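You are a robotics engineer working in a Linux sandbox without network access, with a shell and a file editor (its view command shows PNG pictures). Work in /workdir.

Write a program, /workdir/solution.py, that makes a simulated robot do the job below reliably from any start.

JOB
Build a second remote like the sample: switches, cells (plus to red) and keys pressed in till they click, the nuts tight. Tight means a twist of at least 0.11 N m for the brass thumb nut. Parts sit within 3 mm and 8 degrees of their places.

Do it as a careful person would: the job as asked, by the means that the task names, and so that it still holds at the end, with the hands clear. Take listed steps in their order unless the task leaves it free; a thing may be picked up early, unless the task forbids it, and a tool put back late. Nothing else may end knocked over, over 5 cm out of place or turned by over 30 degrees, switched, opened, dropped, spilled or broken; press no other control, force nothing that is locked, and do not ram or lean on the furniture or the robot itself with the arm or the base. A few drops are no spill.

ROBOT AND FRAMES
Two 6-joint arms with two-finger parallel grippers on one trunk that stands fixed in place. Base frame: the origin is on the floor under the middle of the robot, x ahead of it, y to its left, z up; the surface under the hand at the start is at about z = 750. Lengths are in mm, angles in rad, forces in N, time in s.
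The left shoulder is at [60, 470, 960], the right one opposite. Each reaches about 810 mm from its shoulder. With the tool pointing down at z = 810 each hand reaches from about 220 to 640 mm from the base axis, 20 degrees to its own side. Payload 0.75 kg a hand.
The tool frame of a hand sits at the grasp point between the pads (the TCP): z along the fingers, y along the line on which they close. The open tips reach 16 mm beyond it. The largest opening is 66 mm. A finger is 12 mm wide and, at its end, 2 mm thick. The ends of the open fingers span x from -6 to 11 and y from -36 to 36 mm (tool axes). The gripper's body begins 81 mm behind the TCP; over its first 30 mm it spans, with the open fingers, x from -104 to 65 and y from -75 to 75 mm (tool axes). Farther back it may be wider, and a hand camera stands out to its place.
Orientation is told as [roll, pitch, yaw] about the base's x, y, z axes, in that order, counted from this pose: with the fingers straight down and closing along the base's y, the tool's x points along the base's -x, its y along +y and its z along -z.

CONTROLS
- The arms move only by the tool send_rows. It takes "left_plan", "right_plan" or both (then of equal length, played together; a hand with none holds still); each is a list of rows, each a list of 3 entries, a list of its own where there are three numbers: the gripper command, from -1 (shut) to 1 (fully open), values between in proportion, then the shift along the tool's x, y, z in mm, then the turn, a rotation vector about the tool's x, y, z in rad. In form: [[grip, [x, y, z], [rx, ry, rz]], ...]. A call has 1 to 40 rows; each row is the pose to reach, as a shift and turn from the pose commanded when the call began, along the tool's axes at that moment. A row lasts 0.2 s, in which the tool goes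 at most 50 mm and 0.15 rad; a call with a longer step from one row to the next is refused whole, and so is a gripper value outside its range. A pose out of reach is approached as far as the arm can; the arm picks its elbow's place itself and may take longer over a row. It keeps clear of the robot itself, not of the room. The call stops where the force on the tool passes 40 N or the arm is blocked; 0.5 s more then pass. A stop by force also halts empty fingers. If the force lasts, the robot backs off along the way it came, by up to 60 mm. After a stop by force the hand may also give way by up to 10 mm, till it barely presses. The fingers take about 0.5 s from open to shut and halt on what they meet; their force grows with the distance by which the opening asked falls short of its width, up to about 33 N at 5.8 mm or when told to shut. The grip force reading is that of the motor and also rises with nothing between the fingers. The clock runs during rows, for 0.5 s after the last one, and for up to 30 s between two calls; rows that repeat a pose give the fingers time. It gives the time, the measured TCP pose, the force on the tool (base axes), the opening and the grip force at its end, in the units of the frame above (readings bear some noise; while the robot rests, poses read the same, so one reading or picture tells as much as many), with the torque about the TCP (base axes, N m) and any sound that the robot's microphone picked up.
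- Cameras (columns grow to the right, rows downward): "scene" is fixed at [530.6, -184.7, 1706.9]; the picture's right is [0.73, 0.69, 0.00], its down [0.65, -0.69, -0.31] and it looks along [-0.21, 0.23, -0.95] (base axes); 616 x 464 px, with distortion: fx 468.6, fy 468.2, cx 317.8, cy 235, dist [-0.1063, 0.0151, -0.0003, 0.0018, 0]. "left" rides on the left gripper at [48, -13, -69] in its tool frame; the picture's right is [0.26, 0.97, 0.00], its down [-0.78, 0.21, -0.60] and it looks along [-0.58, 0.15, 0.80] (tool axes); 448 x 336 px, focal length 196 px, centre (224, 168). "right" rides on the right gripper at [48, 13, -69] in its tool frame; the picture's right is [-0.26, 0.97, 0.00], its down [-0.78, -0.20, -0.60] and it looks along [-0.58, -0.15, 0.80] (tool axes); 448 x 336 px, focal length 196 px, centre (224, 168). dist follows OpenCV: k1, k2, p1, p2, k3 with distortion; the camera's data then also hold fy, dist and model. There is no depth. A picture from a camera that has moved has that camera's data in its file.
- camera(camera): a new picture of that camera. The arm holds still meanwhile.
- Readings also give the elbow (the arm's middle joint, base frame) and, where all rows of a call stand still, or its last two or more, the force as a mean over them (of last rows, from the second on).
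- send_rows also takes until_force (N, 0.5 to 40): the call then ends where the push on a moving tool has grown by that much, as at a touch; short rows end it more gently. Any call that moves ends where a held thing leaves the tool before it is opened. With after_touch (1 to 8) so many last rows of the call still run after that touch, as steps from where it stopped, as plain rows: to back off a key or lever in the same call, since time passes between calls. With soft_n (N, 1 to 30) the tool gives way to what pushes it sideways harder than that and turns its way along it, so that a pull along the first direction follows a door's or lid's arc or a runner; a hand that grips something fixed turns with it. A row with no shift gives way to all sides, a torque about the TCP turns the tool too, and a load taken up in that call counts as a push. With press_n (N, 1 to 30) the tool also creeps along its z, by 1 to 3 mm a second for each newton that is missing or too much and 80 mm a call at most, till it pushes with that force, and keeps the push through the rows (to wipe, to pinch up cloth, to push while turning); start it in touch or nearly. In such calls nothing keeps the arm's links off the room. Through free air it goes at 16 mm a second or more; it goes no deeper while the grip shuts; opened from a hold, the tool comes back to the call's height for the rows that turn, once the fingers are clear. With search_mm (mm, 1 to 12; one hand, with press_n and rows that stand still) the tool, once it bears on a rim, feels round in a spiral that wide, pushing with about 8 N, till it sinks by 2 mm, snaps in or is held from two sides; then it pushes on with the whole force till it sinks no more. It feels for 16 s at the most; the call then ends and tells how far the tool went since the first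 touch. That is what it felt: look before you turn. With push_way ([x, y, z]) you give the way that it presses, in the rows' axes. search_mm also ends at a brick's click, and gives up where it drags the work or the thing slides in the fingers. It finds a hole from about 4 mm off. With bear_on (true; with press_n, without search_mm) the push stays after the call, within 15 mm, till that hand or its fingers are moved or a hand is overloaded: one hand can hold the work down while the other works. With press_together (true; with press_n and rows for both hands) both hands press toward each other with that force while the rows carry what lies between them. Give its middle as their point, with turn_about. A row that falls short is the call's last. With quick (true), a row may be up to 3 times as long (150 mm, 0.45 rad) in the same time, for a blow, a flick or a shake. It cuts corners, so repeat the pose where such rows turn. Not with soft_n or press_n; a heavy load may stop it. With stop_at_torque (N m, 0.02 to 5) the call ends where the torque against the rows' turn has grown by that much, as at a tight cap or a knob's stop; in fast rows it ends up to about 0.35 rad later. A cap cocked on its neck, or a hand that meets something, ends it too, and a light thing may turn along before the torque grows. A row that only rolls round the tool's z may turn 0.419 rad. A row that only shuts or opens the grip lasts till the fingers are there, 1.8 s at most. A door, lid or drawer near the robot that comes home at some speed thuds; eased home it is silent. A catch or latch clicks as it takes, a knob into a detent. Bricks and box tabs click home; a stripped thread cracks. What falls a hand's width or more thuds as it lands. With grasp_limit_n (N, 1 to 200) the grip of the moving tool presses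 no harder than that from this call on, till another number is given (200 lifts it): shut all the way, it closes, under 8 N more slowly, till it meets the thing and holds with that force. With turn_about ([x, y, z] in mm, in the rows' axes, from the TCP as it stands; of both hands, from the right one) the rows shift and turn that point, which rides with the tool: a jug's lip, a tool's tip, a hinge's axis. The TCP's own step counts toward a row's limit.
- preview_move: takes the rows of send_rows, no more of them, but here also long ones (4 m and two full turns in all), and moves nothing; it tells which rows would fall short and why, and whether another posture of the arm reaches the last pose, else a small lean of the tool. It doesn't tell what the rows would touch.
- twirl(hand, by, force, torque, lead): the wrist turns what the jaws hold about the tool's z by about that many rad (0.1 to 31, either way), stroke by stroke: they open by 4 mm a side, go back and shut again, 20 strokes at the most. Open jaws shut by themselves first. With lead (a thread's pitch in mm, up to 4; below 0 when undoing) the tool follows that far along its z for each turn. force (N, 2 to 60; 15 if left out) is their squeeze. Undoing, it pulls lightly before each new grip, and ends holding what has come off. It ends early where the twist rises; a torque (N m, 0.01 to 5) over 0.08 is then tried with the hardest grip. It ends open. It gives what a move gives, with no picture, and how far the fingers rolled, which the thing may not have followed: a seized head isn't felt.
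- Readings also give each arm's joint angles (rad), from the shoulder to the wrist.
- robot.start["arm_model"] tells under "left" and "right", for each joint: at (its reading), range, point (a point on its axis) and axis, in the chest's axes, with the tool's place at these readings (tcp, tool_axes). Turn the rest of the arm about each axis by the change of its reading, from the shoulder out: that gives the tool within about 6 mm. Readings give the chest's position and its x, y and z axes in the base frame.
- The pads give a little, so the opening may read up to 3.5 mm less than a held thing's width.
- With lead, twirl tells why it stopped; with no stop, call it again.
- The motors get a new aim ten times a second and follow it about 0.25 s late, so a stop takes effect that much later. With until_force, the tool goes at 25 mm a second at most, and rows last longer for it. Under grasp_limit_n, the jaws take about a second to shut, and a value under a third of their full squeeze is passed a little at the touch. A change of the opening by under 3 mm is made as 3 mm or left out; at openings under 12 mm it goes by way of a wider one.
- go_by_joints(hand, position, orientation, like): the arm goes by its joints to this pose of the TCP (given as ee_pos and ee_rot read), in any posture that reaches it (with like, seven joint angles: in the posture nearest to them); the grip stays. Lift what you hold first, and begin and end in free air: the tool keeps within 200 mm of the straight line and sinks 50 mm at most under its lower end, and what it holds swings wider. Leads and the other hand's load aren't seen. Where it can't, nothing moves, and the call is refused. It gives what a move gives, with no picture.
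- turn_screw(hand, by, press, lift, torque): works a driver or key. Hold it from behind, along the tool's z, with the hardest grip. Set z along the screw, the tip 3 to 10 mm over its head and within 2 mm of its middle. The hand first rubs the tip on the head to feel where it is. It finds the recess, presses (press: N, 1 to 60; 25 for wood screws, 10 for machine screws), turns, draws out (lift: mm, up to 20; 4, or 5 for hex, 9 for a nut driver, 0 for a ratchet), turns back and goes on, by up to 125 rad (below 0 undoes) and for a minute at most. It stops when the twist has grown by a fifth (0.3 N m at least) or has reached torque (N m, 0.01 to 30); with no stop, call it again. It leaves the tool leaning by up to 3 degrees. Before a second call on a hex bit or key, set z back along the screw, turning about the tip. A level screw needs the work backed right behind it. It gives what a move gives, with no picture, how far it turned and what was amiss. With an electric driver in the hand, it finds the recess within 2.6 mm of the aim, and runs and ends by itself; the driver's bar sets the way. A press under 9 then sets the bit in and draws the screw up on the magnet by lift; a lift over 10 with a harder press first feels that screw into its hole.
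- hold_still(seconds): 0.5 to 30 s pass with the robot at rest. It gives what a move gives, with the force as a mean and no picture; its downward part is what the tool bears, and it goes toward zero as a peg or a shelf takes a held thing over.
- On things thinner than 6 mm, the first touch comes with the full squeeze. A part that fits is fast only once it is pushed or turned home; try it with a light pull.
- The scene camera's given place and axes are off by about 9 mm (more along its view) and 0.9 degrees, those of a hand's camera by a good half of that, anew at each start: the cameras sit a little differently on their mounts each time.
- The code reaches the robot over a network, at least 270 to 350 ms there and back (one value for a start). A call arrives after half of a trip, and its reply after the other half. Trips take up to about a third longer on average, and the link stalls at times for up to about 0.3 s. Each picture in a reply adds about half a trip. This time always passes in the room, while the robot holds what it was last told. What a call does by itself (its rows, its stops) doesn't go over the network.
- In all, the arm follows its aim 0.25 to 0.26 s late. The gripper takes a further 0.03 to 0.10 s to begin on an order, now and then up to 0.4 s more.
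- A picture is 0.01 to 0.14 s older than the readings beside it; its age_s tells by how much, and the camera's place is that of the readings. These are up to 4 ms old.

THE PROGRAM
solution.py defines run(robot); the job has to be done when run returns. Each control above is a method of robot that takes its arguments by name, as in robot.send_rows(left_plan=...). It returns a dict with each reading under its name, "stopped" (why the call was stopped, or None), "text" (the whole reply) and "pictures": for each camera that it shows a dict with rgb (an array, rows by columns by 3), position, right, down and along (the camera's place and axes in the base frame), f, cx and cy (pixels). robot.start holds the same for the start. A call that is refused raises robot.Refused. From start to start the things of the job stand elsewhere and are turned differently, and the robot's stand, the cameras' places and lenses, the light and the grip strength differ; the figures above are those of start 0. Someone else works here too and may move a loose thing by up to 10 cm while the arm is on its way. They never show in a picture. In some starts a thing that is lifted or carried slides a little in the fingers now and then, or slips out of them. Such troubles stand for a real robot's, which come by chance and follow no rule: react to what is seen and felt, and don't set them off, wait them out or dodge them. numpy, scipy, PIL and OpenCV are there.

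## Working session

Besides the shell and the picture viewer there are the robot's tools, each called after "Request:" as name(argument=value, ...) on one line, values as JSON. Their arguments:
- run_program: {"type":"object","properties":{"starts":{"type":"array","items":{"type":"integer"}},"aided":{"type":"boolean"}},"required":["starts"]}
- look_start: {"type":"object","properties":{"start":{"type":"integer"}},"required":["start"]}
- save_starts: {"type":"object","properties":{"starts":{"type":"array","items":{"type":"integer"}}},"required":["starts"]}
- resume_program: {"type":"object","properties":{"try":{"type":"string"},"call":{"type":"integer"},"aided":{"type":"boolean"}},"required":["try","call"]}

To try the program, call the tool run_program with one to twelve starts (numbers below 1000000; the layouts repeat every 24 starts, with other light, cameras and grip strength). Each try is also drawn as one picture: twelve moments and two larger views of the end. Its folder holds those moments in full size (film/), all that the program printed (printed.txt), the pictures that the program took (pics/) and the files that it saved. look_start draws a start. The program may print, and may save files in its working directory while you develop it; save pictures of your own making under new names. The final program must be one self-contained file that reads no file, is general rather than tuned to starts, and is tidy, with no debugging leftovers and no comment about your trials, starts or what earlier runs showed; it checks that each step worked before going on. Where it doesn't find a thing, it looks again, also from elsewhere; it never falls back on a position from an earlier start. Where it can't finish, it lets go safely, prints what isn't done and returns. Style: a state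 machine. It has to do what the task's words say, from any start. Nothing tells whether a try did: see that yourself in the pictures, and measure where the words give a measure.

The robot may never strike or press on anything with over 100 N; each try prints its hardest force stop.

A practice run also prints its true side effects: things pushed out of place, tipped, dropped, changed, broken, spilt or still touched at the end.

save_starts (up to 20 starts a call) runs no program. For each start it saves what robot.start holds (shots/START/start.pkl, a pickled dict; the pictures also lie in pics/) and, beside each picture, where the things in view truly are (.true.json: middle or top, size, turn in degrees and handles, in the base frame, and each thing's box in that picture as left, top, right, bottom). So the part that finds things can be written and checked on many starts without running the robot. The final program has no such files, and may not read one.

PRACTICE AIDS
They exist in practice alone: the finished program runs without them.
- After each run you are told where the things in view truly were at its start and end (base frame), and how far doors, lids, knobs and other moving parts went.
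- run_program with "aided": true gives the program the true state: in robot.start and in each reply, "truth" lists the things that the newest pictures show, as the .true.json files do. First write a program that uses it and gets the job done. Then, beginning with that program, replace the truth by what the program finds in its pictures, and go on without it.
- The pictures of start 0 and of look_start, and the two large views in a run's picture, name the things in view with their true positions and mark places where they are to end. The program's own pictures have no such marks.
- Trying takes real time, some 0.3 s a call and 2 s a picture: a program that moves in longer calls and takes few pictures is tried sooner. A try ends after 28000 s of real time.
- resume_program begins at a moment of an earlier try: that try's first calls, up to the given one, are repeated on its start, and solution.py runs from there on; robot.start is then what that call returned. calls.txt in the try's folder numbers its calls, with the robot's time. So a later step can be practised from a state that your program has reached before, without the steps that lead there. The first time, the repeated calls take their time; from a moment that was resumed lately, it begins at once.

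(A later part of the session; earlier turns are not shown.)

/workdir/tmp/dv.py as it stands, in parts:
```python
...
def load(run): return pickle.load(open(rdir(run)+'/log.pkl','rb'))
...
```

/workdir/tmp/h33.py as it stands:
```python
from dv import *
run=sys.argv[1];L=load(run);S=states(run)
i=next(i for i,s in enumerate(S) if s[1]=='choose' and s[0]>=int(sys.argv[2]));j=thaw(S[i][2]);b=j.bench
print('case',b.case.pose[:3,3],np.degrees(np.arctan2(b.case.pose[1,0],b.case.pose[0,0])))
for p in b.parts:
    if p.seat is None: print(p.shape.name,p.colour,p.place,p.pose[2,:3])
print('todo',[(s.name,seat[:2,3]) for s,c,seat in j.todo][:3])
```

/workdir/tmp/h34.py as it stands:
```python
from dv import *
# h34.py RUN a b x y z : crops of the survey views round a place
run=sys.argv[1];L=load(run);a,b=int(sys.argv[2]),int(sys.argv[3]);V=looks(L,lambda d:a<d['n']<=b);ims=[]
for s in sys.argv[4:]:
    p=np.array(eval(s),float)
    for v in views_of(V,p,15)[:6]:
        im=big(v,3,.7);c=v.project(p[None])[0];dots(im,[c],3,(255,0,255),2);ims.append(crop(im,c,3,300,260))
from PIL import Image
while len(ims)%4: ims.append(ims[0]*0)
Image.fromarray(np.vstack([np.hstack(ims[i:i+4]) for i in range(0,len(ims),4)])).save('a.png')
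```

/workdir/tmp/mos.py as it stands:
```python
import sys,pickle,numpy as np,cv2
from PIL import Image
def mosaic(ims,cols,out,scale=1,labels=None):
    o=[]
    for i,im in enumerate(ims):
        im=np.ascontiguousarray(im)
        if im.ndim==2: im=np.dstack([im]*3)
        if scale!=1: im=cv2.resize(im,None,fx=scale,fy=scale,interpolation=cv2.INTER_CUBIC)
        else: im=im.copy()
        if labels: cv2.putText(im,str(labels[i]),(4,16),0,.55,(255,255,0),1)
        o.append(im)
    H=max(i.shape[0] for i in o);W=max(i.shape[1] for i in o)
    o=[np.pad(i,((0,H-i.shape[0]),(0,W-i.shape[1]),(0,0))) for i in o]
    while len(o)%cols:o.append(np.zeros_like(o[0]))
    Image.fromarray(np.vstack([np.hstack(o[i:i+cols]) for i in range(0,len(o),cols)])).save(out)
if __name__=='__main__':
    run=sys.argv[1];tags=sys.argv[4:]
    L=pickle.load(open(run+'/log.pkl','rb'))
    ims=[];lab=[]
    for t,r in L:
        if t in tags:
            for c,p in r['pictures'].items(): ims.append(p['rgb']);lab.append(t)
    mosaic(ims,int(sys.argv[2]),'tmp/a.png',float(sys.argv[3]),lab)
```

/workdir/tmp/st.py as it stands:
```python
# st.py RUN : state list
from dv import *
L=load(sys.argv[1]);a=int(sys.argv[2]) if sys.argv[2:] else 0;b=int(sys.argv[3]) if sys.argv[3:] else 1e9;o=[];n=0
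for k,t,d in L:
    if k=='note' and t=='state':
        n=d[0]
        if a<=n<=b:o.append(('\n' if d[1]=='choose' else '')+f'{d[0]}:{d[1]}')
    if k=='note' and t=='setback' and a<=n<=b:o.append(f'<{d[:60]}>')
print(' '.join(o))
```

```bash
cd /workdir; cat src/30_view.py src/40_board.py
```

```text
# ---------------------------------------------------------------------------- pictures

# A finger is made of two convex pieces; y counts outward from half the opening.
FINGER = [np.array([(10.8, 0, 16), (-1.2, 0, 16), (8.8, 2.2, 16), (-1.2, 2.2, 16), (20.3, 5.5, -38.7),
                    (20.3, 24.6, -38.7), (-25, 7, -54), (-25, 26, -54)]),
          np.array([(x, y, z) for x, z in [(20.3, -38.7), (25.3, -44), (27.7, -48.5), (27.2, -52), (25, -55.3),
                                           (19.5, -64), (-25, -54), (-25, -81)] for y in (1.6 - .1 * z, 28)])]
# The straight stretches of its outline: from, to, and a point inside the finger.
FINGER_EDGES = np.array([[(8.9, 3.0, 14), (14.8, 14.5, -14), (5, 3, 0)],
                         [(8.4, 0, 16.1), (1.2, 0, 16), (5, 3, 0)],
                         [(-2.2, .3, 13), (-18, 4.8, -32), (5, 3, 0)]])


def on_finger(points, side, opening):
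    return (points + Y * opening / 2) * [1, side, 1]


def blurred(image, width):
    return cv2.GaussianBlur(image, (0, 0), width)


def specks(image):
    return blurred(image, .9) - blurred(image, 3.)


def hull_mask(pixels, shape):
    hull = cv2.convexHull(np.int32(8 * pixels - 4))
    return cv2.fillConvexPoly(np.zeros(shape, np.uint8), hull, 1, shift=3) > 0


def picture_pose(picture):
    axes = np.c_[picture["right"], picture["down"], picture["along"]]
    return frame(picture["position"], Rotation.from_matrix(axes).as_matrix())


class View:
    """A picture, with the pose of its camera."""

    def __init__(self, picture, pose):
        self.rgb = picture["rgb"].astype(np.float32)
        self.focal = np.array([picture["f"], picture.get("fy", picture["f"])])
        self.centre = np.array([picture["cx"], picture["cy"]])
        self.lens = picture.get("dist")
        self.pose = pose
        self.free = np.ones(self.rgb.shape[:2], np.uint8)
        self.white = np.full(3, np.percentile(self.rgb, 85), np.float32)
        self.layers = {}

    @property
    def position(self):
        return self.pose[:3, 3]

    def project(self, points):
        local = (points - self.position) @ self.pose[:3, :3]
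        flat = local[..., :2] / np.maximum(local[..., 2:], 1.)
        if self.lens is not None:
            square = np.minimum((flat ** 2).sum(-1, keepdims=True), 1.5)
            flat = flat * (1 + self.lens[0] * square + self.lens[1] * square ** 2)
        return flat * self.focal + self.centre

    def ground(self, pixels, height):
        """Where the rays through these pixels meet a level plane."""
        rays = np.c_[(pixels - self.centre) / self.focal, np.ones(len(pixels))] @ self.pose[:3, :3].T
        return self.position + rays * (height - self.position[2]) / np.minimum(rays[:, 2:], -1e-3)

    def slopes(self, points, normals, pivot):
        """By how many px the points move along their normals for a step about the pivot."""
        local = (points - self.position) @ self.pose[:3, :3]
        across = np.c_[normals, -(normals * local[:, :2]).sum(1) / local[:, 2]] / local[:, 2:]
        shift = self.focal[0] * across @ self.pose[:3, :3].T
        return np.c_[shift, np.cross(points - pivot, shift)]

    def sample(self, image, pixels, border=cv2.BORDER_REPLICATE):
        if not pixels.size:
            return np.zeros(pixels.shape[:-1] + image.shape[2:], image.dtype)
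        flat = np.clip(pixels.reshape(-1, 2) - .5, -9, 9999).astype(np.float32)
        rows = np.resize(flat, (len(flat) // 1024 + 1, min(1024, len(flat)), 2))
        values = cv2.remap(image, rows, None, cv2.INTER_LINEAR, borderMode=border)
        return values.reshape((-1,) + image.shape[2:])[:len(flat)].reshape(pixels.shape[:-1] + image.shape[2:])

    def shows(self, pixels):
        return self.sample(self.free, pixels, cv2.BORDER_CONSTANT) > 0

    def cover(self, corners, margin=3):
        """Marks the pixels behind a convex piece as hidden."""
        hull = np.int32(cv2.convexHull(np.float32(np.clip(self.project(corners), -4000, 4000))))
        cv2.fillConvexPoly(self.free, hull, 0)
        cv2.polylines(self.free, [hull], True, 0, 2 * margin)

    def layer(self, name):
        """A picture in which things of one kind stand out; a clear edge is a step of about 1."""
        if name not in self.layers:
            red, green, blue = np.moveaxis(self.rgb / self.white, -1, 0)
            grey = (red + green + blue) / 3
            self.layers[name] = {
                "light": lambda: 1.5 * np.minimum(blue, 1.1),
                "shade": lambda: np.log(grey + .05),
                "dark": lambda: -1.8 * np.sqrt(grey + .01),
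                "pale green": lambda: 4 * (green - blue) / (grey + .2),
                "not green": lambda: 4 * (blue - green) / (grey + .2),
                "green": lambda: 2.5 * (green - red) / (grey + .3),
                "red": lambda: 1.5 * (red - green) / (grey + .3),
                "blue": lambda: 3 * (blue - green) / (grey + .3),
                "yellow": lambda: 1.5 * (red - blue) / (grey + .3),
                "orange": lambda: np.clip(7 * (red - green) / (red + green + .1), 0, 1),
                "rivet": lambda: 4 * specks(self.layer("shade")) * np.clip(5 * (.7 - blurred(grey, 3)), 0, 1),
                "button": lambda: 6 * specks(self.layer("red")),
                "bore": lambda: (5 * (blurred(self.layer("shade"), 4) - blurred(self.layer("shade"), 2))
                                 * np.clip(6 * blurred(self.layer("yellow"), 4) - 2.5, 0, 1)),
            }[name]()
        return self.layers[name]

    def gradient(self, name, blur):
        """The layer's slopes as step heights, with none along the board's rim and the fingers."""
        if (name, blur) not in self.layers:
            image = blurred(self.layer(name), blur) * np.float32(2.5 * np.hypot(blur, .9))
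            keep = cv2.erode(self.free, np.ones((3, 3)))
            if name == "dark":
                keep = keep & ~self.rim(int(2 * blur + 3))
            self.layers[name, blur] = np.dstack(np.gradient(image)[::-1]) * keep[..., None]
        return self.layers[name, blur]

    def rim(self, width):
        """The pixels on the board's rim."""
        drawn = np.zeros_like(self.free)
        for side in np.split(RIM_POINTS, np.flatnonzero(np.diff(RIM_NORMALS, axis=0).any(1)) + 1):
            ahead = side[(side - self.position) @ self.pose[:3, 2] > 30]
            cv2.polylines(drawn, [np.int32(8 * self.project(ahead) - 4)], False, 1, width, shift=3)
        return drawn

    def profiles(self, layer, pixels, normals, reach, length=1.5):
        """The layer across edges, in half-pixel steps to 4 px beyond the reach."""
        across = np.arange(-2 * reach - 8, 2 * reach + 9) / 2
        along = np.multiply.outer(np.ones(len(pixels)) * length, [-1, -.5, 0, .5, 1])
        tangents = normals[:, ::-1] * [1, -1]
        places = (pixels[:, None, None] + across[:, None] * normals[:, None, None]
                  + along[:, :, None, None] * tangents[:, None, None])
        values = self.sample(self.layer(layer), places).mean(1)
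        values = cv2.GaussianBlur(values, (5, 1), .8) if len(values) else values
        return lambda shift: values[:, 8 + shift:values.shape[1] - 8 + shift]

    def peaks(self, response, pixels, normals, reach):
        """The offset (px) and the height of the best peak of each response within its reach."""
        middle = response.shape[1] // 2
        across = (np.arange(response.shape[1]) - middle) / 2
        score = response * np.exp(-.5 * (across / np.reshape(reach, (-1, 1))) ** 2)
        crest = (response[:, 1:-1] >= response[:, :-2]) & (response[:, 1:-1] > response[:, 2:])
        crest &= np.abs(across[1:-1]) <= np.reshape(reach, (-1, 1))
        best, rows = np.argmax(score[:, 1:-1] * crest, 1), np.arange(len(response))
        before, top, after = (response[rows, best + k] for k in range(3))
        offsets = across[best + 1] + np.clip((after - before) / (4 * (2 * top - before - after) + 1e-9), -.25, .25)
        return offsets, top * crest[rows, best] * self.shows(pixels + offsets[:, None] * normals)

    def normals(self, points, tangents, outward):
        """The pixels of points on edges, the edges' normals there and their px per mm outward."""
        pixels = self.project(points)
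        normals = unit(self.project(points + tangents) - pixels)[:, ::-1] * [1, -1]
        scale = ((self.project(points + outward) - pixels) * normals).sum(1)
        return pixels, normals * np.sign(scale)[:, None], np.abs(scale)

    def outline(self, corners, spacing=3.):
        """Points along the outline of a convex piece, and the outward normals in the picture."""
        pixels = self.project(corners)
        order = cv2.convexHull(np.float32(pixels), returnPoints=False)[:, 0]
        sides = pixels[np.roll(order, -1)] - pixels[order]
        lengths = np.minimum(np.linalg.norm(sides, axis=1), 900)
        ends = np.cumsum(lengths)
        marks = np.arange(spacing / 2, ends[-1], spacing)
        side = np.searchsorted(ends, marks)
        share = 1 - (ends[side] - marks) / lengths[side]
        points = corners[order][side] + share[:, None] * (corners[np.roll(order, -1)] - corners[order])[side]
        return points, unit(sides)[side][:, ::-1] * [1, -1]


def fit_mount(mount, shots):
    """The camera's pose on the hand, from the fingers' outlines in pictures with their openings."""
    shares = np.linspace(0, 1, 14)[:, None, None]
    best_count, best_mount = 0, mount
    for first in [(0, 0, 0), (6, 0, 0), (-6, 0, 0), (0, 6, 0), (0, -6, 0), (0, 0, 6), (0, 0, -6)]:
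        pose = shifted(mount, first)
        for reach in (24, 12, 6, 3, 2):
            found = []
            for (view, opening), side in itertools.product(shots, (-1, 1)):
                start, end, core = np.moveaxis(on_finger(FINGER_EDGES, side, opening), 1, 0)
                points = (start + shares * (end - start)).reshape(-1, 3)
                tangents, inward = np.tile(unit(end - start), (14, 1)), np.tile(core, (14, 1)) - points
                view.pose = pose
                pixels, normals, _ = view.normals(points, tangents, -unit(inward))
                at = view.profiles("light", pixels, normals, reach)
                response = (at(2) - at(-2)) * (at(-6) < .6) * (np.abs(at(7) - at(5)) < .12)
                offsets, heights = view.peaks(response, pixels, normals, reach)
                found.append(np.c_[-view.slopes(points, normals, pose[:3, 3]), offsets, heights][heights > .2])
            found = np.vstack(found)
            weights = np.minimum(found[:, 7], .6) / len(shots)
            step, _ = robust_solve(found[:, :6], found[:, 6], weights, spread(5, .01), step_between(pose, mount),
                                   np.geomspace(reach, max(.4, reach / 5), 6))
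            pose = stepped(pose, step)
        count = (np.abs(found[:, 6] - found[:, :6] @ step) < .5).sum()
        if count > best_count:
            best_count, best_mount = count, pose
    if best_count < 30 * len(shots):
        raise Setback("the fingers' outlines are not clear")
    return best_mount


# ---------------------------------------------------------------------------- the board and the case

BOARD = np.array([105.5, 420.])                 # half the board's width and length
SHEET = np.array([104.2, 418.7])                # the same for the light sheet on it
TABLE = -9.                                     # the table's top
GRID_X = -83.8 + 19.72 * np.arange(10)
GRID_Y = np.array([-397.9, -378.3, -358.8, -338.7, -319.1, -298.5, -278.7, -259.1, -238.9, -219.4, -199.6,
                   -179.0, -159.4, -139.3, -119.8, -100.1, -79.4, -59.7, -40.0, -20.1, -.4, 20.3, 40.0, 59.5,
                   79.6, 99.3, 119.8, 139.8, 159.4, 179.4, 198.9, 218.6, 239.5, 259.2, 278.9, 298.6, 318.3,
                   339.3, 358.9, 378.3, 398.2])


def with_normals(*groups):
    return (np.vstack([points for points, _ in groups]),
            np.vstack([np.tile(normal, (len(points), 1)) for points, normal in groups]))


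GRID_POINTS, GRID_NORMALS = with_normals((box(GRID_X, np.arange(-395, 400, 10), [0]), X),
                                         (box(np.arange(-90, 100, 10), GRID_Y, [0]), Y))
RIM_POINTS, RIM_NORMALS = with_normals(
    *[(box([side * SHEET[0]], np.linspace(-416, 416, 140), [0]), side * X) for side in (-1, 1)],
    *[(box(np.linspace(-102, 102, 52), [side * SHEET[1]], [0]), side * Y) for side in (-1, 1)])

# The case, in its own frame: the cell holders lie on its -x side, with their red ends toward -y.
CASE_BASE = box((-55, 55), (-91.9, 91.9), (3.4, 8))
CASE_LABELS = [(box((-45, -33), (y - 2, y + 2), [23.3]), colour)
               for y, colour in [(62.6, "blue"), (5.25, "red"), (-5.25, "blue"), (-62.6, "red")]]
CASE_WALLS = [box((x - 1.85, x + 1.85), (y - 23, y + 23), (12.8, 15.4)) for x in (-48, -30) for y in (-34, 34)]
HOLDER_X, HOLDER_Y = -39., (34., -34.)
PLATE_X, POST_Y = 16., (77., -77.)
SOCKET_X, SOCKET_Y = (32.75, -.75), (51., 17., -17., -51.)
CASE_FLOOR, SOCKET_RIM, POST_TOP, STUD_TOP = 9.5, 15.4, 28.5, 44.5


def push_doubt(shift):
    return np.diag([shift, shift, shift / 100]) ** 2


class Case:
    """Where a case stands, and the covariance of its x, y and turn."""

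    def __init__(self, pose):
        self.pose, self.first_pose, self.doubt = pose, pose, np.zeros((3, 3))
        self.lost = False                       # whether a picture has shown that it stands there no more
        self.solids = [CASE_BASE]               # its pale green pieces; the plate joins them
        self.unsettle(1)

    def unsettle(self, shift):
        """Allows for its having been pushed about that far."""
        self.doubt = self.doubt + push_doubt(shift)

    def lies_under(self, place, margin):
        return (np.abs(carry(inverse(self.pose), [place])[0, :2]) < CASE_BASE.max(0)[:2] + margin).all()

    def swing(self, pivot, turn):
        """Allows for its having been turned about a place, by about that angle."""
        step = turn * np.r_[np.cross(Z, self.pose[:3, 3] - pivot)[:2], 1]
        self.pose, self.doubt = level_stepped(self.pose, step), self.doubt + np.outer(step, step)


def hues(colours):
    """For white-balanced colours: red less green and green less blue, as shares of the brightest."""
    return -np.diff(colours, axis=-1) / (colours.max(-1, keepdims=True) + .02)


def is_colour(colours, name):
    known = {"grey": (0, 0), "wood": (.08, .17), "pale green": (-.14, .2), "orange": (.3, .17), "brass": (.27, .52),
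             "blue": (-.16, -.47), "red": (.6, .03), "green": (-.48, .38)}
    nearest = np.linalg.norm(hues(colours)[..., None, :] - np.array(list(known.values())), axis=-1).argmin(-1)
    dark = (colours.max(-1) < .55) & (nearest <= 2) | (colours.max(-1) < .25)
    return dark if name == "black" else (nearest == list(known).index(name)) & ~dark


def colour_share(views, points, colour):
    """How much of what the views show at these points has this colour."""
    shown = [view.sample(view.rgb / view.white, pixels)[view.shows(pixels)]
             for view in views for pixels in [view.project(points)]]
    return is_colour(np.vstack(shown), colour).mean() if sum(map(len, shown)) else 0.


def label_share(views, case, farthest=330):
    """How much of a case's labels the views show in their colours; not a number if they cannot tell."""
    shown = []
    for view, (label, colour) in itertools.product(views, CASE_LABELS):
        points = carry(case, label.mean(0) + box((-4, 4), (-1, 0, 1), [0]))
        way, pixels = view.position - points[0], view.project(points)
        if np.linalg.norm(way) < min(farthest, 1.8 * way[2]):
            matches, colours = view.sample(view.layer(colour), pixels) > .3, view.sample(view.rgb, pixels) / view.white
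            hidden = is_colour(colours, "orange") | is_colour(colours, "brass") | is_colour(colours, "black")
            shown += list(matches[view.shows(pixels) & (matches | ~hidden)])
    return np.mean(shown) if len(shown) >= 12 else np.nan


def oblong_pattern(half, cell):
    """Weights that favour a filled oblong with nothing like it round about."""
    inner = np.full(np.int32(half * 2 / cell) - 8, .15, np.float32)
    return np.pad(np.pad(inner, 4, constant_values=1), 4, constant_values=-1.3)


def locate_board(picture):
    """The board's middle and turn in the base frame, from the scene camera."""
    view = View(picture, picture_pose(picture))
    red, green, blue = np.moveaxis(view.rgb + 10, -1, 0)
    pale = np.clip(blue / np.percentile(blue, 97), 0, 1) * np.clip(blue / red, 0, 1) ** 2
    cell, height, best = 4., 750 - TABLE, (-np.inf, None)
    across, along = np.meshgrid(np.arange(-450, 450, cell), np.arange(-900, 900, cell), indexing="ij")
    pattern = oblong_pattern(BOARD, cell)
    for turn in np.radians(np.arange(-20, 21)):
        board = frame([400, 120, height], spin(turn * Z))
        pixels = view.project(carry(board, np.stack([across, along, 0 * along], -1)))
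        level = (view.sample(pale, pixels) - .45) * view.shows(pixels)
        _, score, _, (column, row) = cv2.minMaxLoc(cv2.filter2D(np.clip(level, -.2, .2), -1, pattern))
        if score > best[0]:
            middle = carry(board, [[across[row, column], along[row, column], 0]])[0]
            best = score, np.r_[middle, turn]
    if best[0] < 250:
        raise Setback("the scene camera does not show the board")
    return best[1]


def balance(view):
    """Takes the board's colour in this picture for white."""
    pixels = view.project(GRID_POINTS)
    colours = view.sample(view.rgb, pixels[view.shows(pixels)])
    colours = colours[(colours[:, 2] > .8 * colours[:, :2].max(1)) & (colours[:, 2] > 70)]
    if len(colours) > 20:
        view.white = np.median(colours[colours[:, 2] >= np.percentile(colours[:, 2], 40)], 0)
        view.layers.clear()
    return len(colours) > 20


def board_marks(view, pivot, doubt):
    """Rows of slopes, offset and weight for the grid lines and the rim that a picture shows."""
    rows = []
    for points, outward, is_grid in ((GRID_POINTS, GRID_NORMALS, True), (RIM_POINTS, RIM_NORMALS, False)):
        seen = view.shows(view.project(points)) & ((points - view.position) @ view.pose[:3, 2] > 30)
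        points, outward = points[seen], outward[seen]
        pixels, normals, scale = view.normals(points, np.cross(outward, Z), outward)
        slopes = -view.slopes(points, normals, pivot)
        reach = np.clip(3 * np.sqrt((slopes @ doubt * slopes).sum(1)), 2, 60)
        use = (scale > .45) & (reach < 9 * scale) if is_grid else scale > .25
        if not use.any():
            continue
        points, pixels, normals, slopes, reach = (a[use] for a in (points, pixels, normals, slopes, reach))
        length = 3 * np.linalg.norm(view.project(points + np.cross(outward[use], Z)) - pixels, axis=1)
        at = view.profiles("shade" if is_grid else "light", pixels, normals, int(reach.max() + 1), length)
        if is_grid:
            dip = (at(-5) + at(5)) / 2 - at(0)
            response = dip / .02 * (np.abs(at(-5) - at(5)) < .05) * (at(0) > -.7) * (dip < .15)
        else:
            tint = view.profiles("yellow", pixels, normals, int(reach.max() + 1), length)(-7)
            response = (at(-2) - at(2)) / .35 * (at(-7) > .75) * (at(7) < .65 * at(-7)) * (np.abs(tint) < .12)
        offsets, heights = view.peaks(response, pixels, normals, reach)
        rows.append(np.c_[slopes, offsets, np.minimum(heights, 1.5) * (.5 if is_grid else .25)][heights > .3])
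    return np.vstack(rows + [np.zeros((0, 8))])


def case_marks(view, case, solids, pivot, margin):
    """The same for the case's outline, labels and holder walls, with the slopes for its own step."""
    rows = []
    pieces = [(solid, "pale green", 3.) for solid in solids] + [(*label, 1.5) for label in CASE_LABELS]
    for piece, layer, spacing in pieces + [(wall, "not green", 4.) for wall in CASE_WALLS]:
        corners = carry(case, piece)
        if ((corners - view.position) @ view.pose[:3, 2]).min() < 15:
            continue
        points, normals = view.outline(corners, spacing)
        pixels = view.project(points)
        use = view.shows(pixels) & (np.linalg.norm(points - view.position, axis=1) < 320)
        for other in solids:
            if layer == "pale green" and other is not piece:
                use &= view.sample(np.uint8(hull_mask(view.project(carry(case, other)), view.free.shape)), pixels) == 0
        points, pixels, normals = points[use], pixels[use], normals[use]
        reach = np.clip(margin * view.focal[0] / ((points - view.position) @ view.pose[:3, 2]), 2, 36)
        at = view.profiles(layer, pixels, normals, int(reach.max(initial=0) + 1))
        offsets, heights = view.peaks(at(-2) - at(2), pixels, normals, reach)
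        rows.append(np.c_[-view.slopes(points, normals, pivot), view.slopes(points, normals, case[:3, 3])[:, [0, 1, 5]],
                          offsets, .5 * np.minimum(heights, .6)][heights > .2])
    return np.vstack(rows + [np.zeros((0, 11))])


def place_camera(view, mount, tool, doubt, case, first, push=0.):
    """Fits the tool's pose, and the case's place with it, to a picture; the case may have had a push.

    Returns the step from the expected tool pose and that of the case (x, y, turn) as one
    vector, its covariance, and how many marks agree on the board and on the case.
    """
    prior = block_diag(doubt, case.doubt + push_doubt(push) if case else np.eye(3))
    total, covariance, agreeing = np.r_[first, 0, 0, 0], prior, (0, 0)
    for _ in range(8):
        pose = stepped(tool, total[:6])
        view.pose = pose @ mount
        rows = np.insert(board_marks(view, pose[:3, 3], covariance[:6, :6]), [6] * 3, 0, 1)
        if case:
            margin = 2 * np.sqrt(np.diag(covariance)[[0, 1, 6, 7]].sum())
            stand = level_stepped(case.pose, total[6:])
            rows = np.vstack([rows, case_marks(view, stand, case.solids, pose[:3, 3], margin)])
        if len(rows) < 12:
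            break
        widest = max(1.5 * np.percentile(np.abs(rows[:, 9]), 85), 1.)
        step, fitted = robust_solve(rows[:, :9], rows[:, 9], rows[:, 10], prior, -total,
                                    np.geomspace(widest, max(.4, widest / 8), 6))
        total = total + step
        fits, on_case = np.abs(rows[:, 9] - rows[:, :9] @ step) < .6, rows[:, 6:9].any(1)
        agreeing = (fits & ~on_case).sum(), (fits & on_case).sum()
        settled = np.abs(rows[:, :9] @ step).max() < .4
        covariance = 4 * fitted + (0 if settled else .12) * covariance
        if settled:
            break
    return total, np.linalg.inv(np.linalg.inv(covariance) + np.linalg.inv(prior)), agreeing


def level_stepped(pose, step):
    return stepped(pose, np.r_[step[:2], 0, 0, 0, step[2]])
```

```bash
cd /workdir/tmp; python3 h34.py 024_start25 21 84 "(-113,-132,0)"; python3 h33.py 024_start25 84; python3 h33.py 024_start116 90 2>&1 | tail -20; grep -n "thud" ../runs/024_start25/calls.txt ../runs/024_start116/calls.txt | cut -c1-300; ls ../runs/024_start25
```

```text
case [9.27 0.22 0.  ] 0.03890326930498411
key blue [ -67.75 -211.67    8.49] [0. 0. 1.]
nut brass [ -34.66 -331.66    6.99] [-0.  0.  1.]
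nut brass [-103.42 -392.74    7.  ] [ 0. -0.  1.]
key green [ 115.9  -384.6    -0.48] [-0.  0.  1.]
cell orange [  16.67 -364.85    7.01] [ 0. -0.  1.]
cell orange [  64.86 -364.67    7.02] [ 0. -0.  1.]
plate pale green [  60.41 -219.77   11.02] [-0. -0.  1.]
key red [-95.44 -52.11   8.51] [-0.  0.  1.]
switch black [-43.16 166.38   5.  ] [0. 1. 0.]
switch black [-77.06  -3.07   5.  ] [-0.  1. -0.]
switch black [ 77.15 132.73   5.  ] [0. 1. 0.]
switch black [ -26.37 -142.52    5.  ] [ 0.  1. -0.]
switch black [-80.18  81.94   5.  ] [ 0.  1. -0.]
switch black [-99.   131.26   5.03] [-0.  1.  0.]
switch black [-98.78 239.7    5.01] [-0.  1.  0.]
switch black [-112.68 -131.11    1.58] [0.47 0.88 0.03]
key black [ -75.4  -270.97    8.5 ] [ 0. -0.  1.]
todo [('switch', array([32.75, 51.  ])), ('switch', array([-0.75, 51.  ])), ('switch', array([32.75, 17.  ]))]
case [9.28 0.2  0.  ] 0.029062201716314167
key blue [ 126.72 -353.64   -0.98] [ 0.  1. -0.]
nut brass [ -98.05 -397.61    7.  ] [-0. -0.  1.]
nut brass [ -22.26 -430.18    0.56] [ 0.76  0.65 -0.  ]
key green [  -5.8  -289.14    8.48] [-0.  0.  1.]
cell orange [  17.08 -364.54    6.99] [-0.  0.  1.]
cell orange [  64.21 -363.37    6.96] [-0.  0.  1.]
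plate pale green [  60.21 -219.84   11.04] [0. 0. 1.]
key red [ -53.94 -232.06    8.48] [ 0. -0.  1.]
key black [-88.04 -62.62   8.49] [-0.  0.  1.]
switch black [-107.55  -90.63   -4.02] [-0.  1. -0.]
switch black [-107.75  332.11   -4.02] [ 0.  1. -0.]
switch black [119.95 -13.05   1.48] [-0.17  0.02 -0.98]
todo [('switch', array([ -0.75, -51.  ])), ('cell', array([-39. ,  34.9])), ('cell', array([-39. , -33.1]))]
calls.txt
film
film.png
log.pkl
pics
printed.txt
solution.py
states.pkl
```

View /workdir/tmp/a.png

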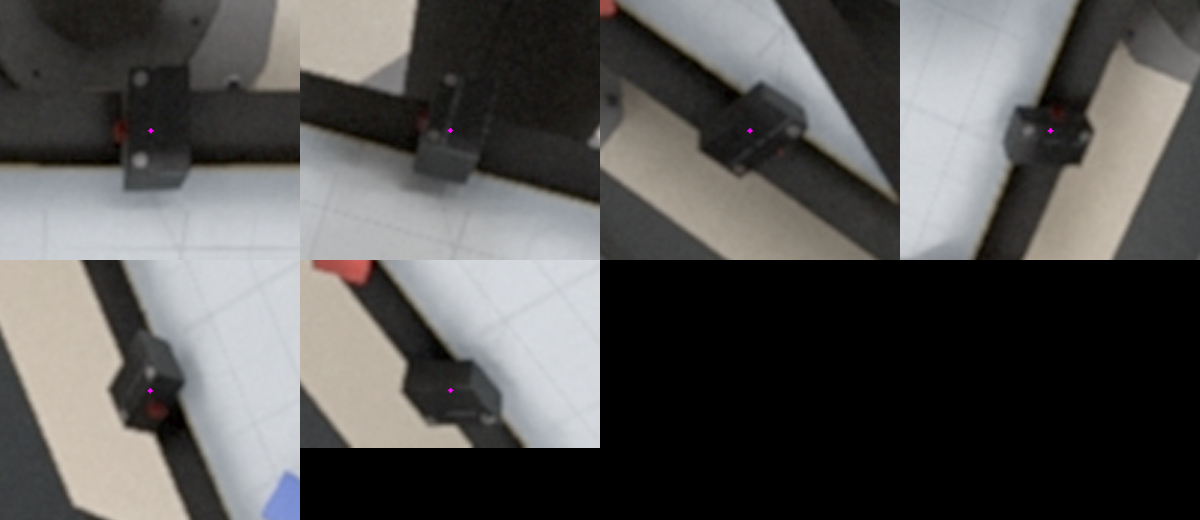

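```bash
cd /workdir; ls shots | head -30 | tr '\n' ' '; ls shots/0 shots/0/pics; python3 - <<'E'
import json,glob
P={0:(434,-70),1:(384,-120),6:(384,-120),9:(384,-120),2:(434,-170),17:(434,-170),19:(434,-170),3:(534,30),4:(484,-170),22:(484,-170),5:(434,-120),11:(434,-120),15:(434,-120),7:(434,30),14:(434,30),8:(484,-120),12:(484,-120),18:(484,-120),10:(534,-120),13:(434,-70),21:(434,-70),16:(484,-20),23:(484,-20),20:(384,30)}
for k in range(24):
    T={}
    for f in glob.glob(f'shots/{k}/pics/*.true.json'):
        d=json.load(open(f))
        d=d if isinstance(d,list) else d.get('things',d)
        for t in d: 
            T[t['name']]=t
    if k==0: print(list(T.values())[:3])
    o=[]
    for n,t in T.items():
        p=t.get('middle') or t.get('top')
        b=(p[0]-P[k][0]+60,p[1]-P[k][1]-220,p[2]-759)
        if b[0]<-98: o.append((n[:14],[round(x) for x in b]))
    print(k,len(T),o)
E
```

```text
0 1 10 11 12 13 14 15 16 17 18 19 2 20 21 22 23 3 4 5 6 7 8 9 shots/0:
pics
start.pkl

shots/0/pics:
000_left.json
000_left.png
000_left.true.json
000_right.json
000_right.png
000_right.true.json
000_scene.json
000_scene.png
000_scene.true.json
[{'name': 'clear key plate', 'centre': [434.0, -70.0, 770.0], 'size': [172.0, 56.0, 5.0], 'yaw': -90.0, 'tilt': 0, 'foot_top_z': [768.0, 773.0], 'box': [16, 59, 130, 116]}, {'name': 'key switch', 'centre': [407.0, 272.0, 764.0], 'size': [10.0, 28.0, 18.0], 'yaw': 160.0, 'tilt': 90, 'foot_top_z': [759.0, 769.0], 'box': [257, 115, 274, 130]}, {'name': 'orange cell', 'centre': [391.0, -215.0, 766.0], 'size': [50.0, 14.0, 14.0], 'yaw': -90.0, 'tilt': 11, 'foot_top_z': [758.0, 774.0]}]Traceback (most recent call last):
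  File "<stdin>", line 14, in <module>
TypeError: 'NoneType' object is not subscriptable
```

```bash
cd /workdir; cat > tmp/h40.py <<'E'
import json,glob
P={0:(434,-70),1:(384,-120),6:(384,-120),9:(384,-120),2:(434,-170),17:(434,-170),19:(434,-170),3:(534,30),4:(484,-170),22:(484,-170),5:(434,-120),11:(434,-120),15:(434,-120),7:(434,30),14:(434,30),8:(484,-120),12:(484,-120),18:(484,-120),10:(534,-120),13:(434,-70),21:(434,-70),16:(484,-20),23:(484,-20),20:(384,30)}
for k in range(24):
    T={}
    for f in glob.glob(f'/workdir/shots/{k}/pics/*.true.json'):
        d=json.load(open(f))
        for t in d: 
            T[tuple(t['centre'])]=t
    o=[]
    for p,t in T.items():
        b=(p[0]-P[k][0]+60,p[1]-P[k][1]-220,p[2]-759)
        if b[0]<-98: o.append((t['name'][:14],[round(x) for x in b],t['tilt']))
    print(k,len(T),o)
E
python3 tmp/h40.py
```

```text
Traceback (most recent call last):
  File "/workdir/tmp/h40.py", line 8, in <module>
    T[tuple(t['centre'])]=t
            ~^^^^^^^^^^
TypeError: string indices must be integers, not 'str'
```

```bash
cd /workdir; sed -i "s/        for t in d: /        d=d if isinstance(d,list) else d.get('things',d)\n        for t in d:/" tmp/h40.py; python3 tmp/h40.py
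```

```text
0 16 [('key switch', [-119, -82, -4], 90), ('key switch', [-121, 109, 0], 0)]
1 16 [('key switch', [-113, -132, 2], 89), ('key switch', [-100, 131, 5], 90), ('key switch', [-100, 241, 5], 90), ('brass thumb nu', [-103, -393, 7], 0)]
2 16 [('key switch', [-101, 129, 5], 90)]
3 16 [('key switch', [-101, -86, 5], 90), ('key switch', [-100, 31, 5], 90), ('key switch', [-106, 214, 5], 90)]
4 16 [('brass thumb nu', [-99, -113, 7], 0)]
5 16 [('key switch', [-100, 239, 5], 90), ('key switch', [-106, -37, 5], 90), ('key switch', [-101, 128, 5], 90)]
6 16 [('brass thumb nu', [-116, -150, 1], 90)]
7 16 [('key switch', [-100, 187, 5], 90), ('red rocker key', [-103, -105, 9], 0)]
8 16 [('key switch', [-101, 222, 5], 90)]
9 16 []
10 16 [('key switch', [-104, 280, 5], 90), ('key switch', [-100, -2, 5], 90), ('key switch', [-123, 248, -4], 90), ('key switch', [-104, 156, 5], 90), ('green rocker k', [-100, -99, 9], 0)]
11 16 [('key switch', [-101, 173, 5], 90), ('key switch', [-102, 215, 5], 90)]
12 16 [('key switch', [-105, 44, 5], 90), ('key switch', [-99, 207, 5], 90), ('key switch', [-99, 96, 5], 90), ('red rocker key', [-101, -70, 9], 0)]
13 16 []
14 16 [('key switch', [-103, 250, 5], 90), ('key switch', [-114, 19, 0], 52), ('key switch', [-102, 199, 5], 90)]
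15 16 [('key switch', [-114, 35, -1], 131)]
16 16 [('key switch', [-100, 83, 5], 90)]
17 16 [('key switch', [-109, 137, 3], 102), ('green rocker k', [-103, -217, 9], 0)]
18 16 [('key switch', [-104, 155, 5], 90), ('brass thumb nu', [-102, -286, 7], 0)]
19 16 [('key switch', [-102, 280, 5], 90), ('brass thumb nu', [-112, -425, 1], 90), ('red rocker key', [-99, -335, 9], 0), ('green rocker k', [-103, -225, 9], 0)]
20 16 [('key switch', [-111, 271, 2], 86)]
21 16 [('key switch', [-109, 233, 4], 65), ('key switch', [-112, 85, 2], 68)]
22 16 [('key switch', [-121, 200, 0], 0), ('blue rocker ke', [-102, -298, 9], 0)]
23 16 []
```

```bash
cd /workdir/tmp; cat > h41.py <<'E'
from dv import *
import glob,os
for d in sorted(glob.glob('/workdir/runs/0[12]*')):
    run=os.path.basename(d)
    if run<sys.argv[1] or not os.path.exists(d+'/log.pkl'): continue
    try: L=pickle.load(open(d+'/log.pkl','rb'))
    except Exception as e: continue
    st=None;o=[];tc=None;t=0
    for e in L[1:]:
        if e[0]=='note':
            if e[1]=='state':
                st=e[2]
                if st[1]=='choose' and tc is None: tc=t
            continue
        t=e[2].get('t',t)
        if 'thud' in str(e[2].get('heard','')): o.append((round(t),st))
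    print(run,'layout',int(run.split('start')[1])%24,'first choose',tc,'end',t,o)
E
python3 h41.py 017
```

```text
017_start68 layout 20 first choose None end 0 []
018_start68 layout 20 first choose None end 690.1 []
019_start68 layout 20 first choose None end 646.7 [(611, (176, 'screw_on'))]
020_start68 layout 20 first choose None end 813.4 [(607, (176, 'screw_on'))]
021_start0 layout 0 first choose 214.5 end 963.2 []
021_start10 layout 10 first choose 160.4 end 938.7 []
021_start13 layout 13 first choose 175.2 end 729.5 []
021_start2 layout 2 first choose 182.5 end 992.6 []
021_start5 layout 5 first choose 195.4 end 1232.3 []
021_start8 layout 8 first choose 178.5 end 968.5 []
022_start0 layout 0 first choose 210.8 end 1887.8 []
022_start1 layout 1 first choose 178.1 end 591.9 []
022_start12 layout 12 first choose 169.2 end 1049.3 []
022_start2 layout 2 first choose 165.4 end 1608.1 []
022_start3 layout 3 first choose 150.1 end 1938.2 []
022_start4 layout 4 first choose 184.1 end 2814.2 []
022_start5 layout 5 first choose 203.2 end 3005.1 []
022_start7 layout 7 first choose 157.1 end 1459.2 []
023_start102 layout 6 first choose 169.5 end 2817.0 []
023_start105 layout 9 first choose 169.5 end 2838.3 []
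023_start106 layout 10 first choose 181.6 end 2689.0 []
023_start108 layout 12 first choose 190.5 end 2629.2 []
023_start112 layout 16 first choose 176.4 end 2927.5 []
023_start113 layout 17 first choose 185.2 end 3051.2 []
023_start116 layout 20 first choose 193.4 end 2666.1 []
023_start99 layout 3 first choose 178.5 end 2937.2 []
024_start102 layout 6 first choose 176.6 end 871.4 []
024_start105 layout 9 first choose 175.8 end 530.2 []
024_start106 layout 10 first choose 185.1 end 1001.3 []
024_start113 layout 17 first choose 197.4 end 911.3 []
024_start116 layout 20 first choose 194.0 end 924.2 [(914, (360, 'check_case')), (915, (360, 'check_case'))]
024_start25 layout 1 first choose 172.9 end 740.1 [(345, (152, 'tilt_in'))]
024_start26 layout 2 first choose 184.6 end 853.5 []
024_start99 layout 3 first choose 177.0 end 1154.7 []
```

```bash
cd /workdir; cat runs/024_start99/printed.txt | cut -c1-200; python3 tmp/st.py 024_start99 280 460; cat tmp/sh.py; cat tmp/dv.py
```

```text
doubtful []
[143] poke: the cell does not click in
[254] poke: the cell does not click in
drag from [10.74  3.1 ] to [ -9.26 -32.9 ]
now [ -9.09 -31.81] -0.024607126673073874
[339] check_plate: the case is not where it was
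[399] choose: no plate is in sight
[462] choose: no plate is in sight
[521] choose: no plate is in sight
280:release 283:poke 292:record 
292:choose 303:inspect 309:take 323:bring 325:aim 330:insert 332:release 335:check_plate <check_plate: the case is not where it was> 339:recover 339:survey 
399:choose <choose: no plate is in sight> 399:recover 399:survey
# sh.py RUN k cols a b [crop] [nodraw] : looks between calls a and b
from dv import *
L=load(sys.argv[1]);k=float(sys.argv[2]);cols=int(sys.argv[3]);a,b=int(sys.argv[4]),int(sys.argv[5]);ims=[];lab=[]
opt=sys.argv[6:];tags=[o for o in opt if o not in('nodraw',) and not o.isdigit()];cr=[int(o) for o in opt if o.isdigit()]
for v in looks(L,lambda d:a<=d['n']<=b and (not tags or d['tag'] in tags)):
    im=big(v,k,.75);d=v.d
    P=d['part'] and (v.tool@d['held'] if d['held'] is not None else d['part'][2])
    if 'nodraw' not in opt:
        if d['case'] is not None: draw_case(im,v,d['case'],k)
        if d['part']: draw_shape(im,v,SHAPES[d['part'][0]],P,k)
    if cr and d['part']: im=crop(im,v.project(P[:3,3]),k,cr[0],cr[-1])
    ims.append(im);lab.append(f"{d['n']} {d['tag']} {d['hand'][0]} {d['marks'][0]} {d['marks'][1]}")
mosaic(ims,cols,'tmp/a.png',labels=lab)
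import sys,pickle,glob,time,io;sys.path.insert(0,'/workdir');sys.path.insert(0,'/workdir/tmp')
from core import *
import core
from mos import mosaic
np.set_printoptions(precision=2,suppress=True,linewidth=200)
SHAPES={s.name:s for s in(SWITCH,KEY,NUT,CELL,PLATE)}
def rdir(run): return sorted(glob.glob(f'/workdir/runs/{run}*'))[0] if not glob.glob(f'/workdir/runs/{run}') else f'/workdir/runs/{run}'
def load(run): return pickle.load(open(rdir(run)+'/log.pkl','rb'))
def notes(L,tag): return [d for k,t,d in L if k=='note' and t==tag]
class Dummy:
    def __init__(s,L): s.start=L[0][2]
def states(run): return pickle.load(open(rdir(run)+'/states.pkl','rb'))
def thaw(data,robot=None):
    class U(pickle.Unpickler):
        def persistent_load(s,k): return robot if k=='robot' else getattr(core,k.split()[-1])
    return U(io.BytesIO(data)).load()
def pic(L,idx,hand):
    p=L[idx][2]['pictures'][hand]; return dict(p,rgb=cv2.imdecode(p['rgb'],1))
def mkview(L,d):
    v=View(pic(L,d['idx'],d['hand']),d['mount'])
    for piece,side in itertools.product(FINGER,(-1,1)): v.cover(on_finger(piece,side,d['opening']))
    v.pose=d['pose'];balance(v);v.d=d;v.tool=v.pose@inverse(d['mount']);v.board_marks,v.case_marks=d['marks'];return v
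def looks(L,f=lambda d:True): return [mkview(L,d) for d in notes(L,'look') if f(d)]
def big(v,k=2,gamma=1.):
    return cv2.resize((255*(v.rgb/255)**gamma).astype(np.uint8),None,fx=k,fy=k,interpolation=cv2.INTER_CUBIC)
def dots(im,uv,k,col=(255,0,0),r=1):
    for p in uv:
        if abs(p).max()<3000: cv2.circle(im,(int((p[0]*k-.5)*8),int((p[1]*k-.5)*8)),int(r*8),col,-1,cv2.LINE_AA,3)
def draw_shape(im,v,shape,P,k,col=(255,0,255)):
    o,c=facing(shape,v,P[None]);p=v.project(carry(P,shape.points));dots(im,p[(o[0]!=0)|(c[0]>.3)],k,col)
def draw_case(im,v,case,k):
    P=[box((x-14,x+14),(y-5,y+5),[SOCKET_RIM]) for x in SOCKET_X for y in SOCKET_Y]+[np.array([[PLATE_X,y,STUD_TOP] for y in POST_Y])]
    for p in P:
        p=carry(case,p)
        if ((p-v.position)@v.pose[:3,2]).min()>10: dots(im,v.project(p),k,(255,0,0))
def crop(im,c,k,w,h):
    x,y=np.int32(np.array(c)*k);im=np.pad(im,((h,h),(w,w),(0,0)));x=int(np.clip(x,0,im.shape[1]-2*w));y=int(np.clip(y,0,im.shape[0]-2*h));return im[y+h-h//2:y+h+h//2,x+w-w//2:x+w+w//2]
def origin(L):
    T=L[0][2].get('truth')
    return np.array([t['centre'] for t in T if 'plate' in t['name']][0])+[-60,220,-11] if T else None
```

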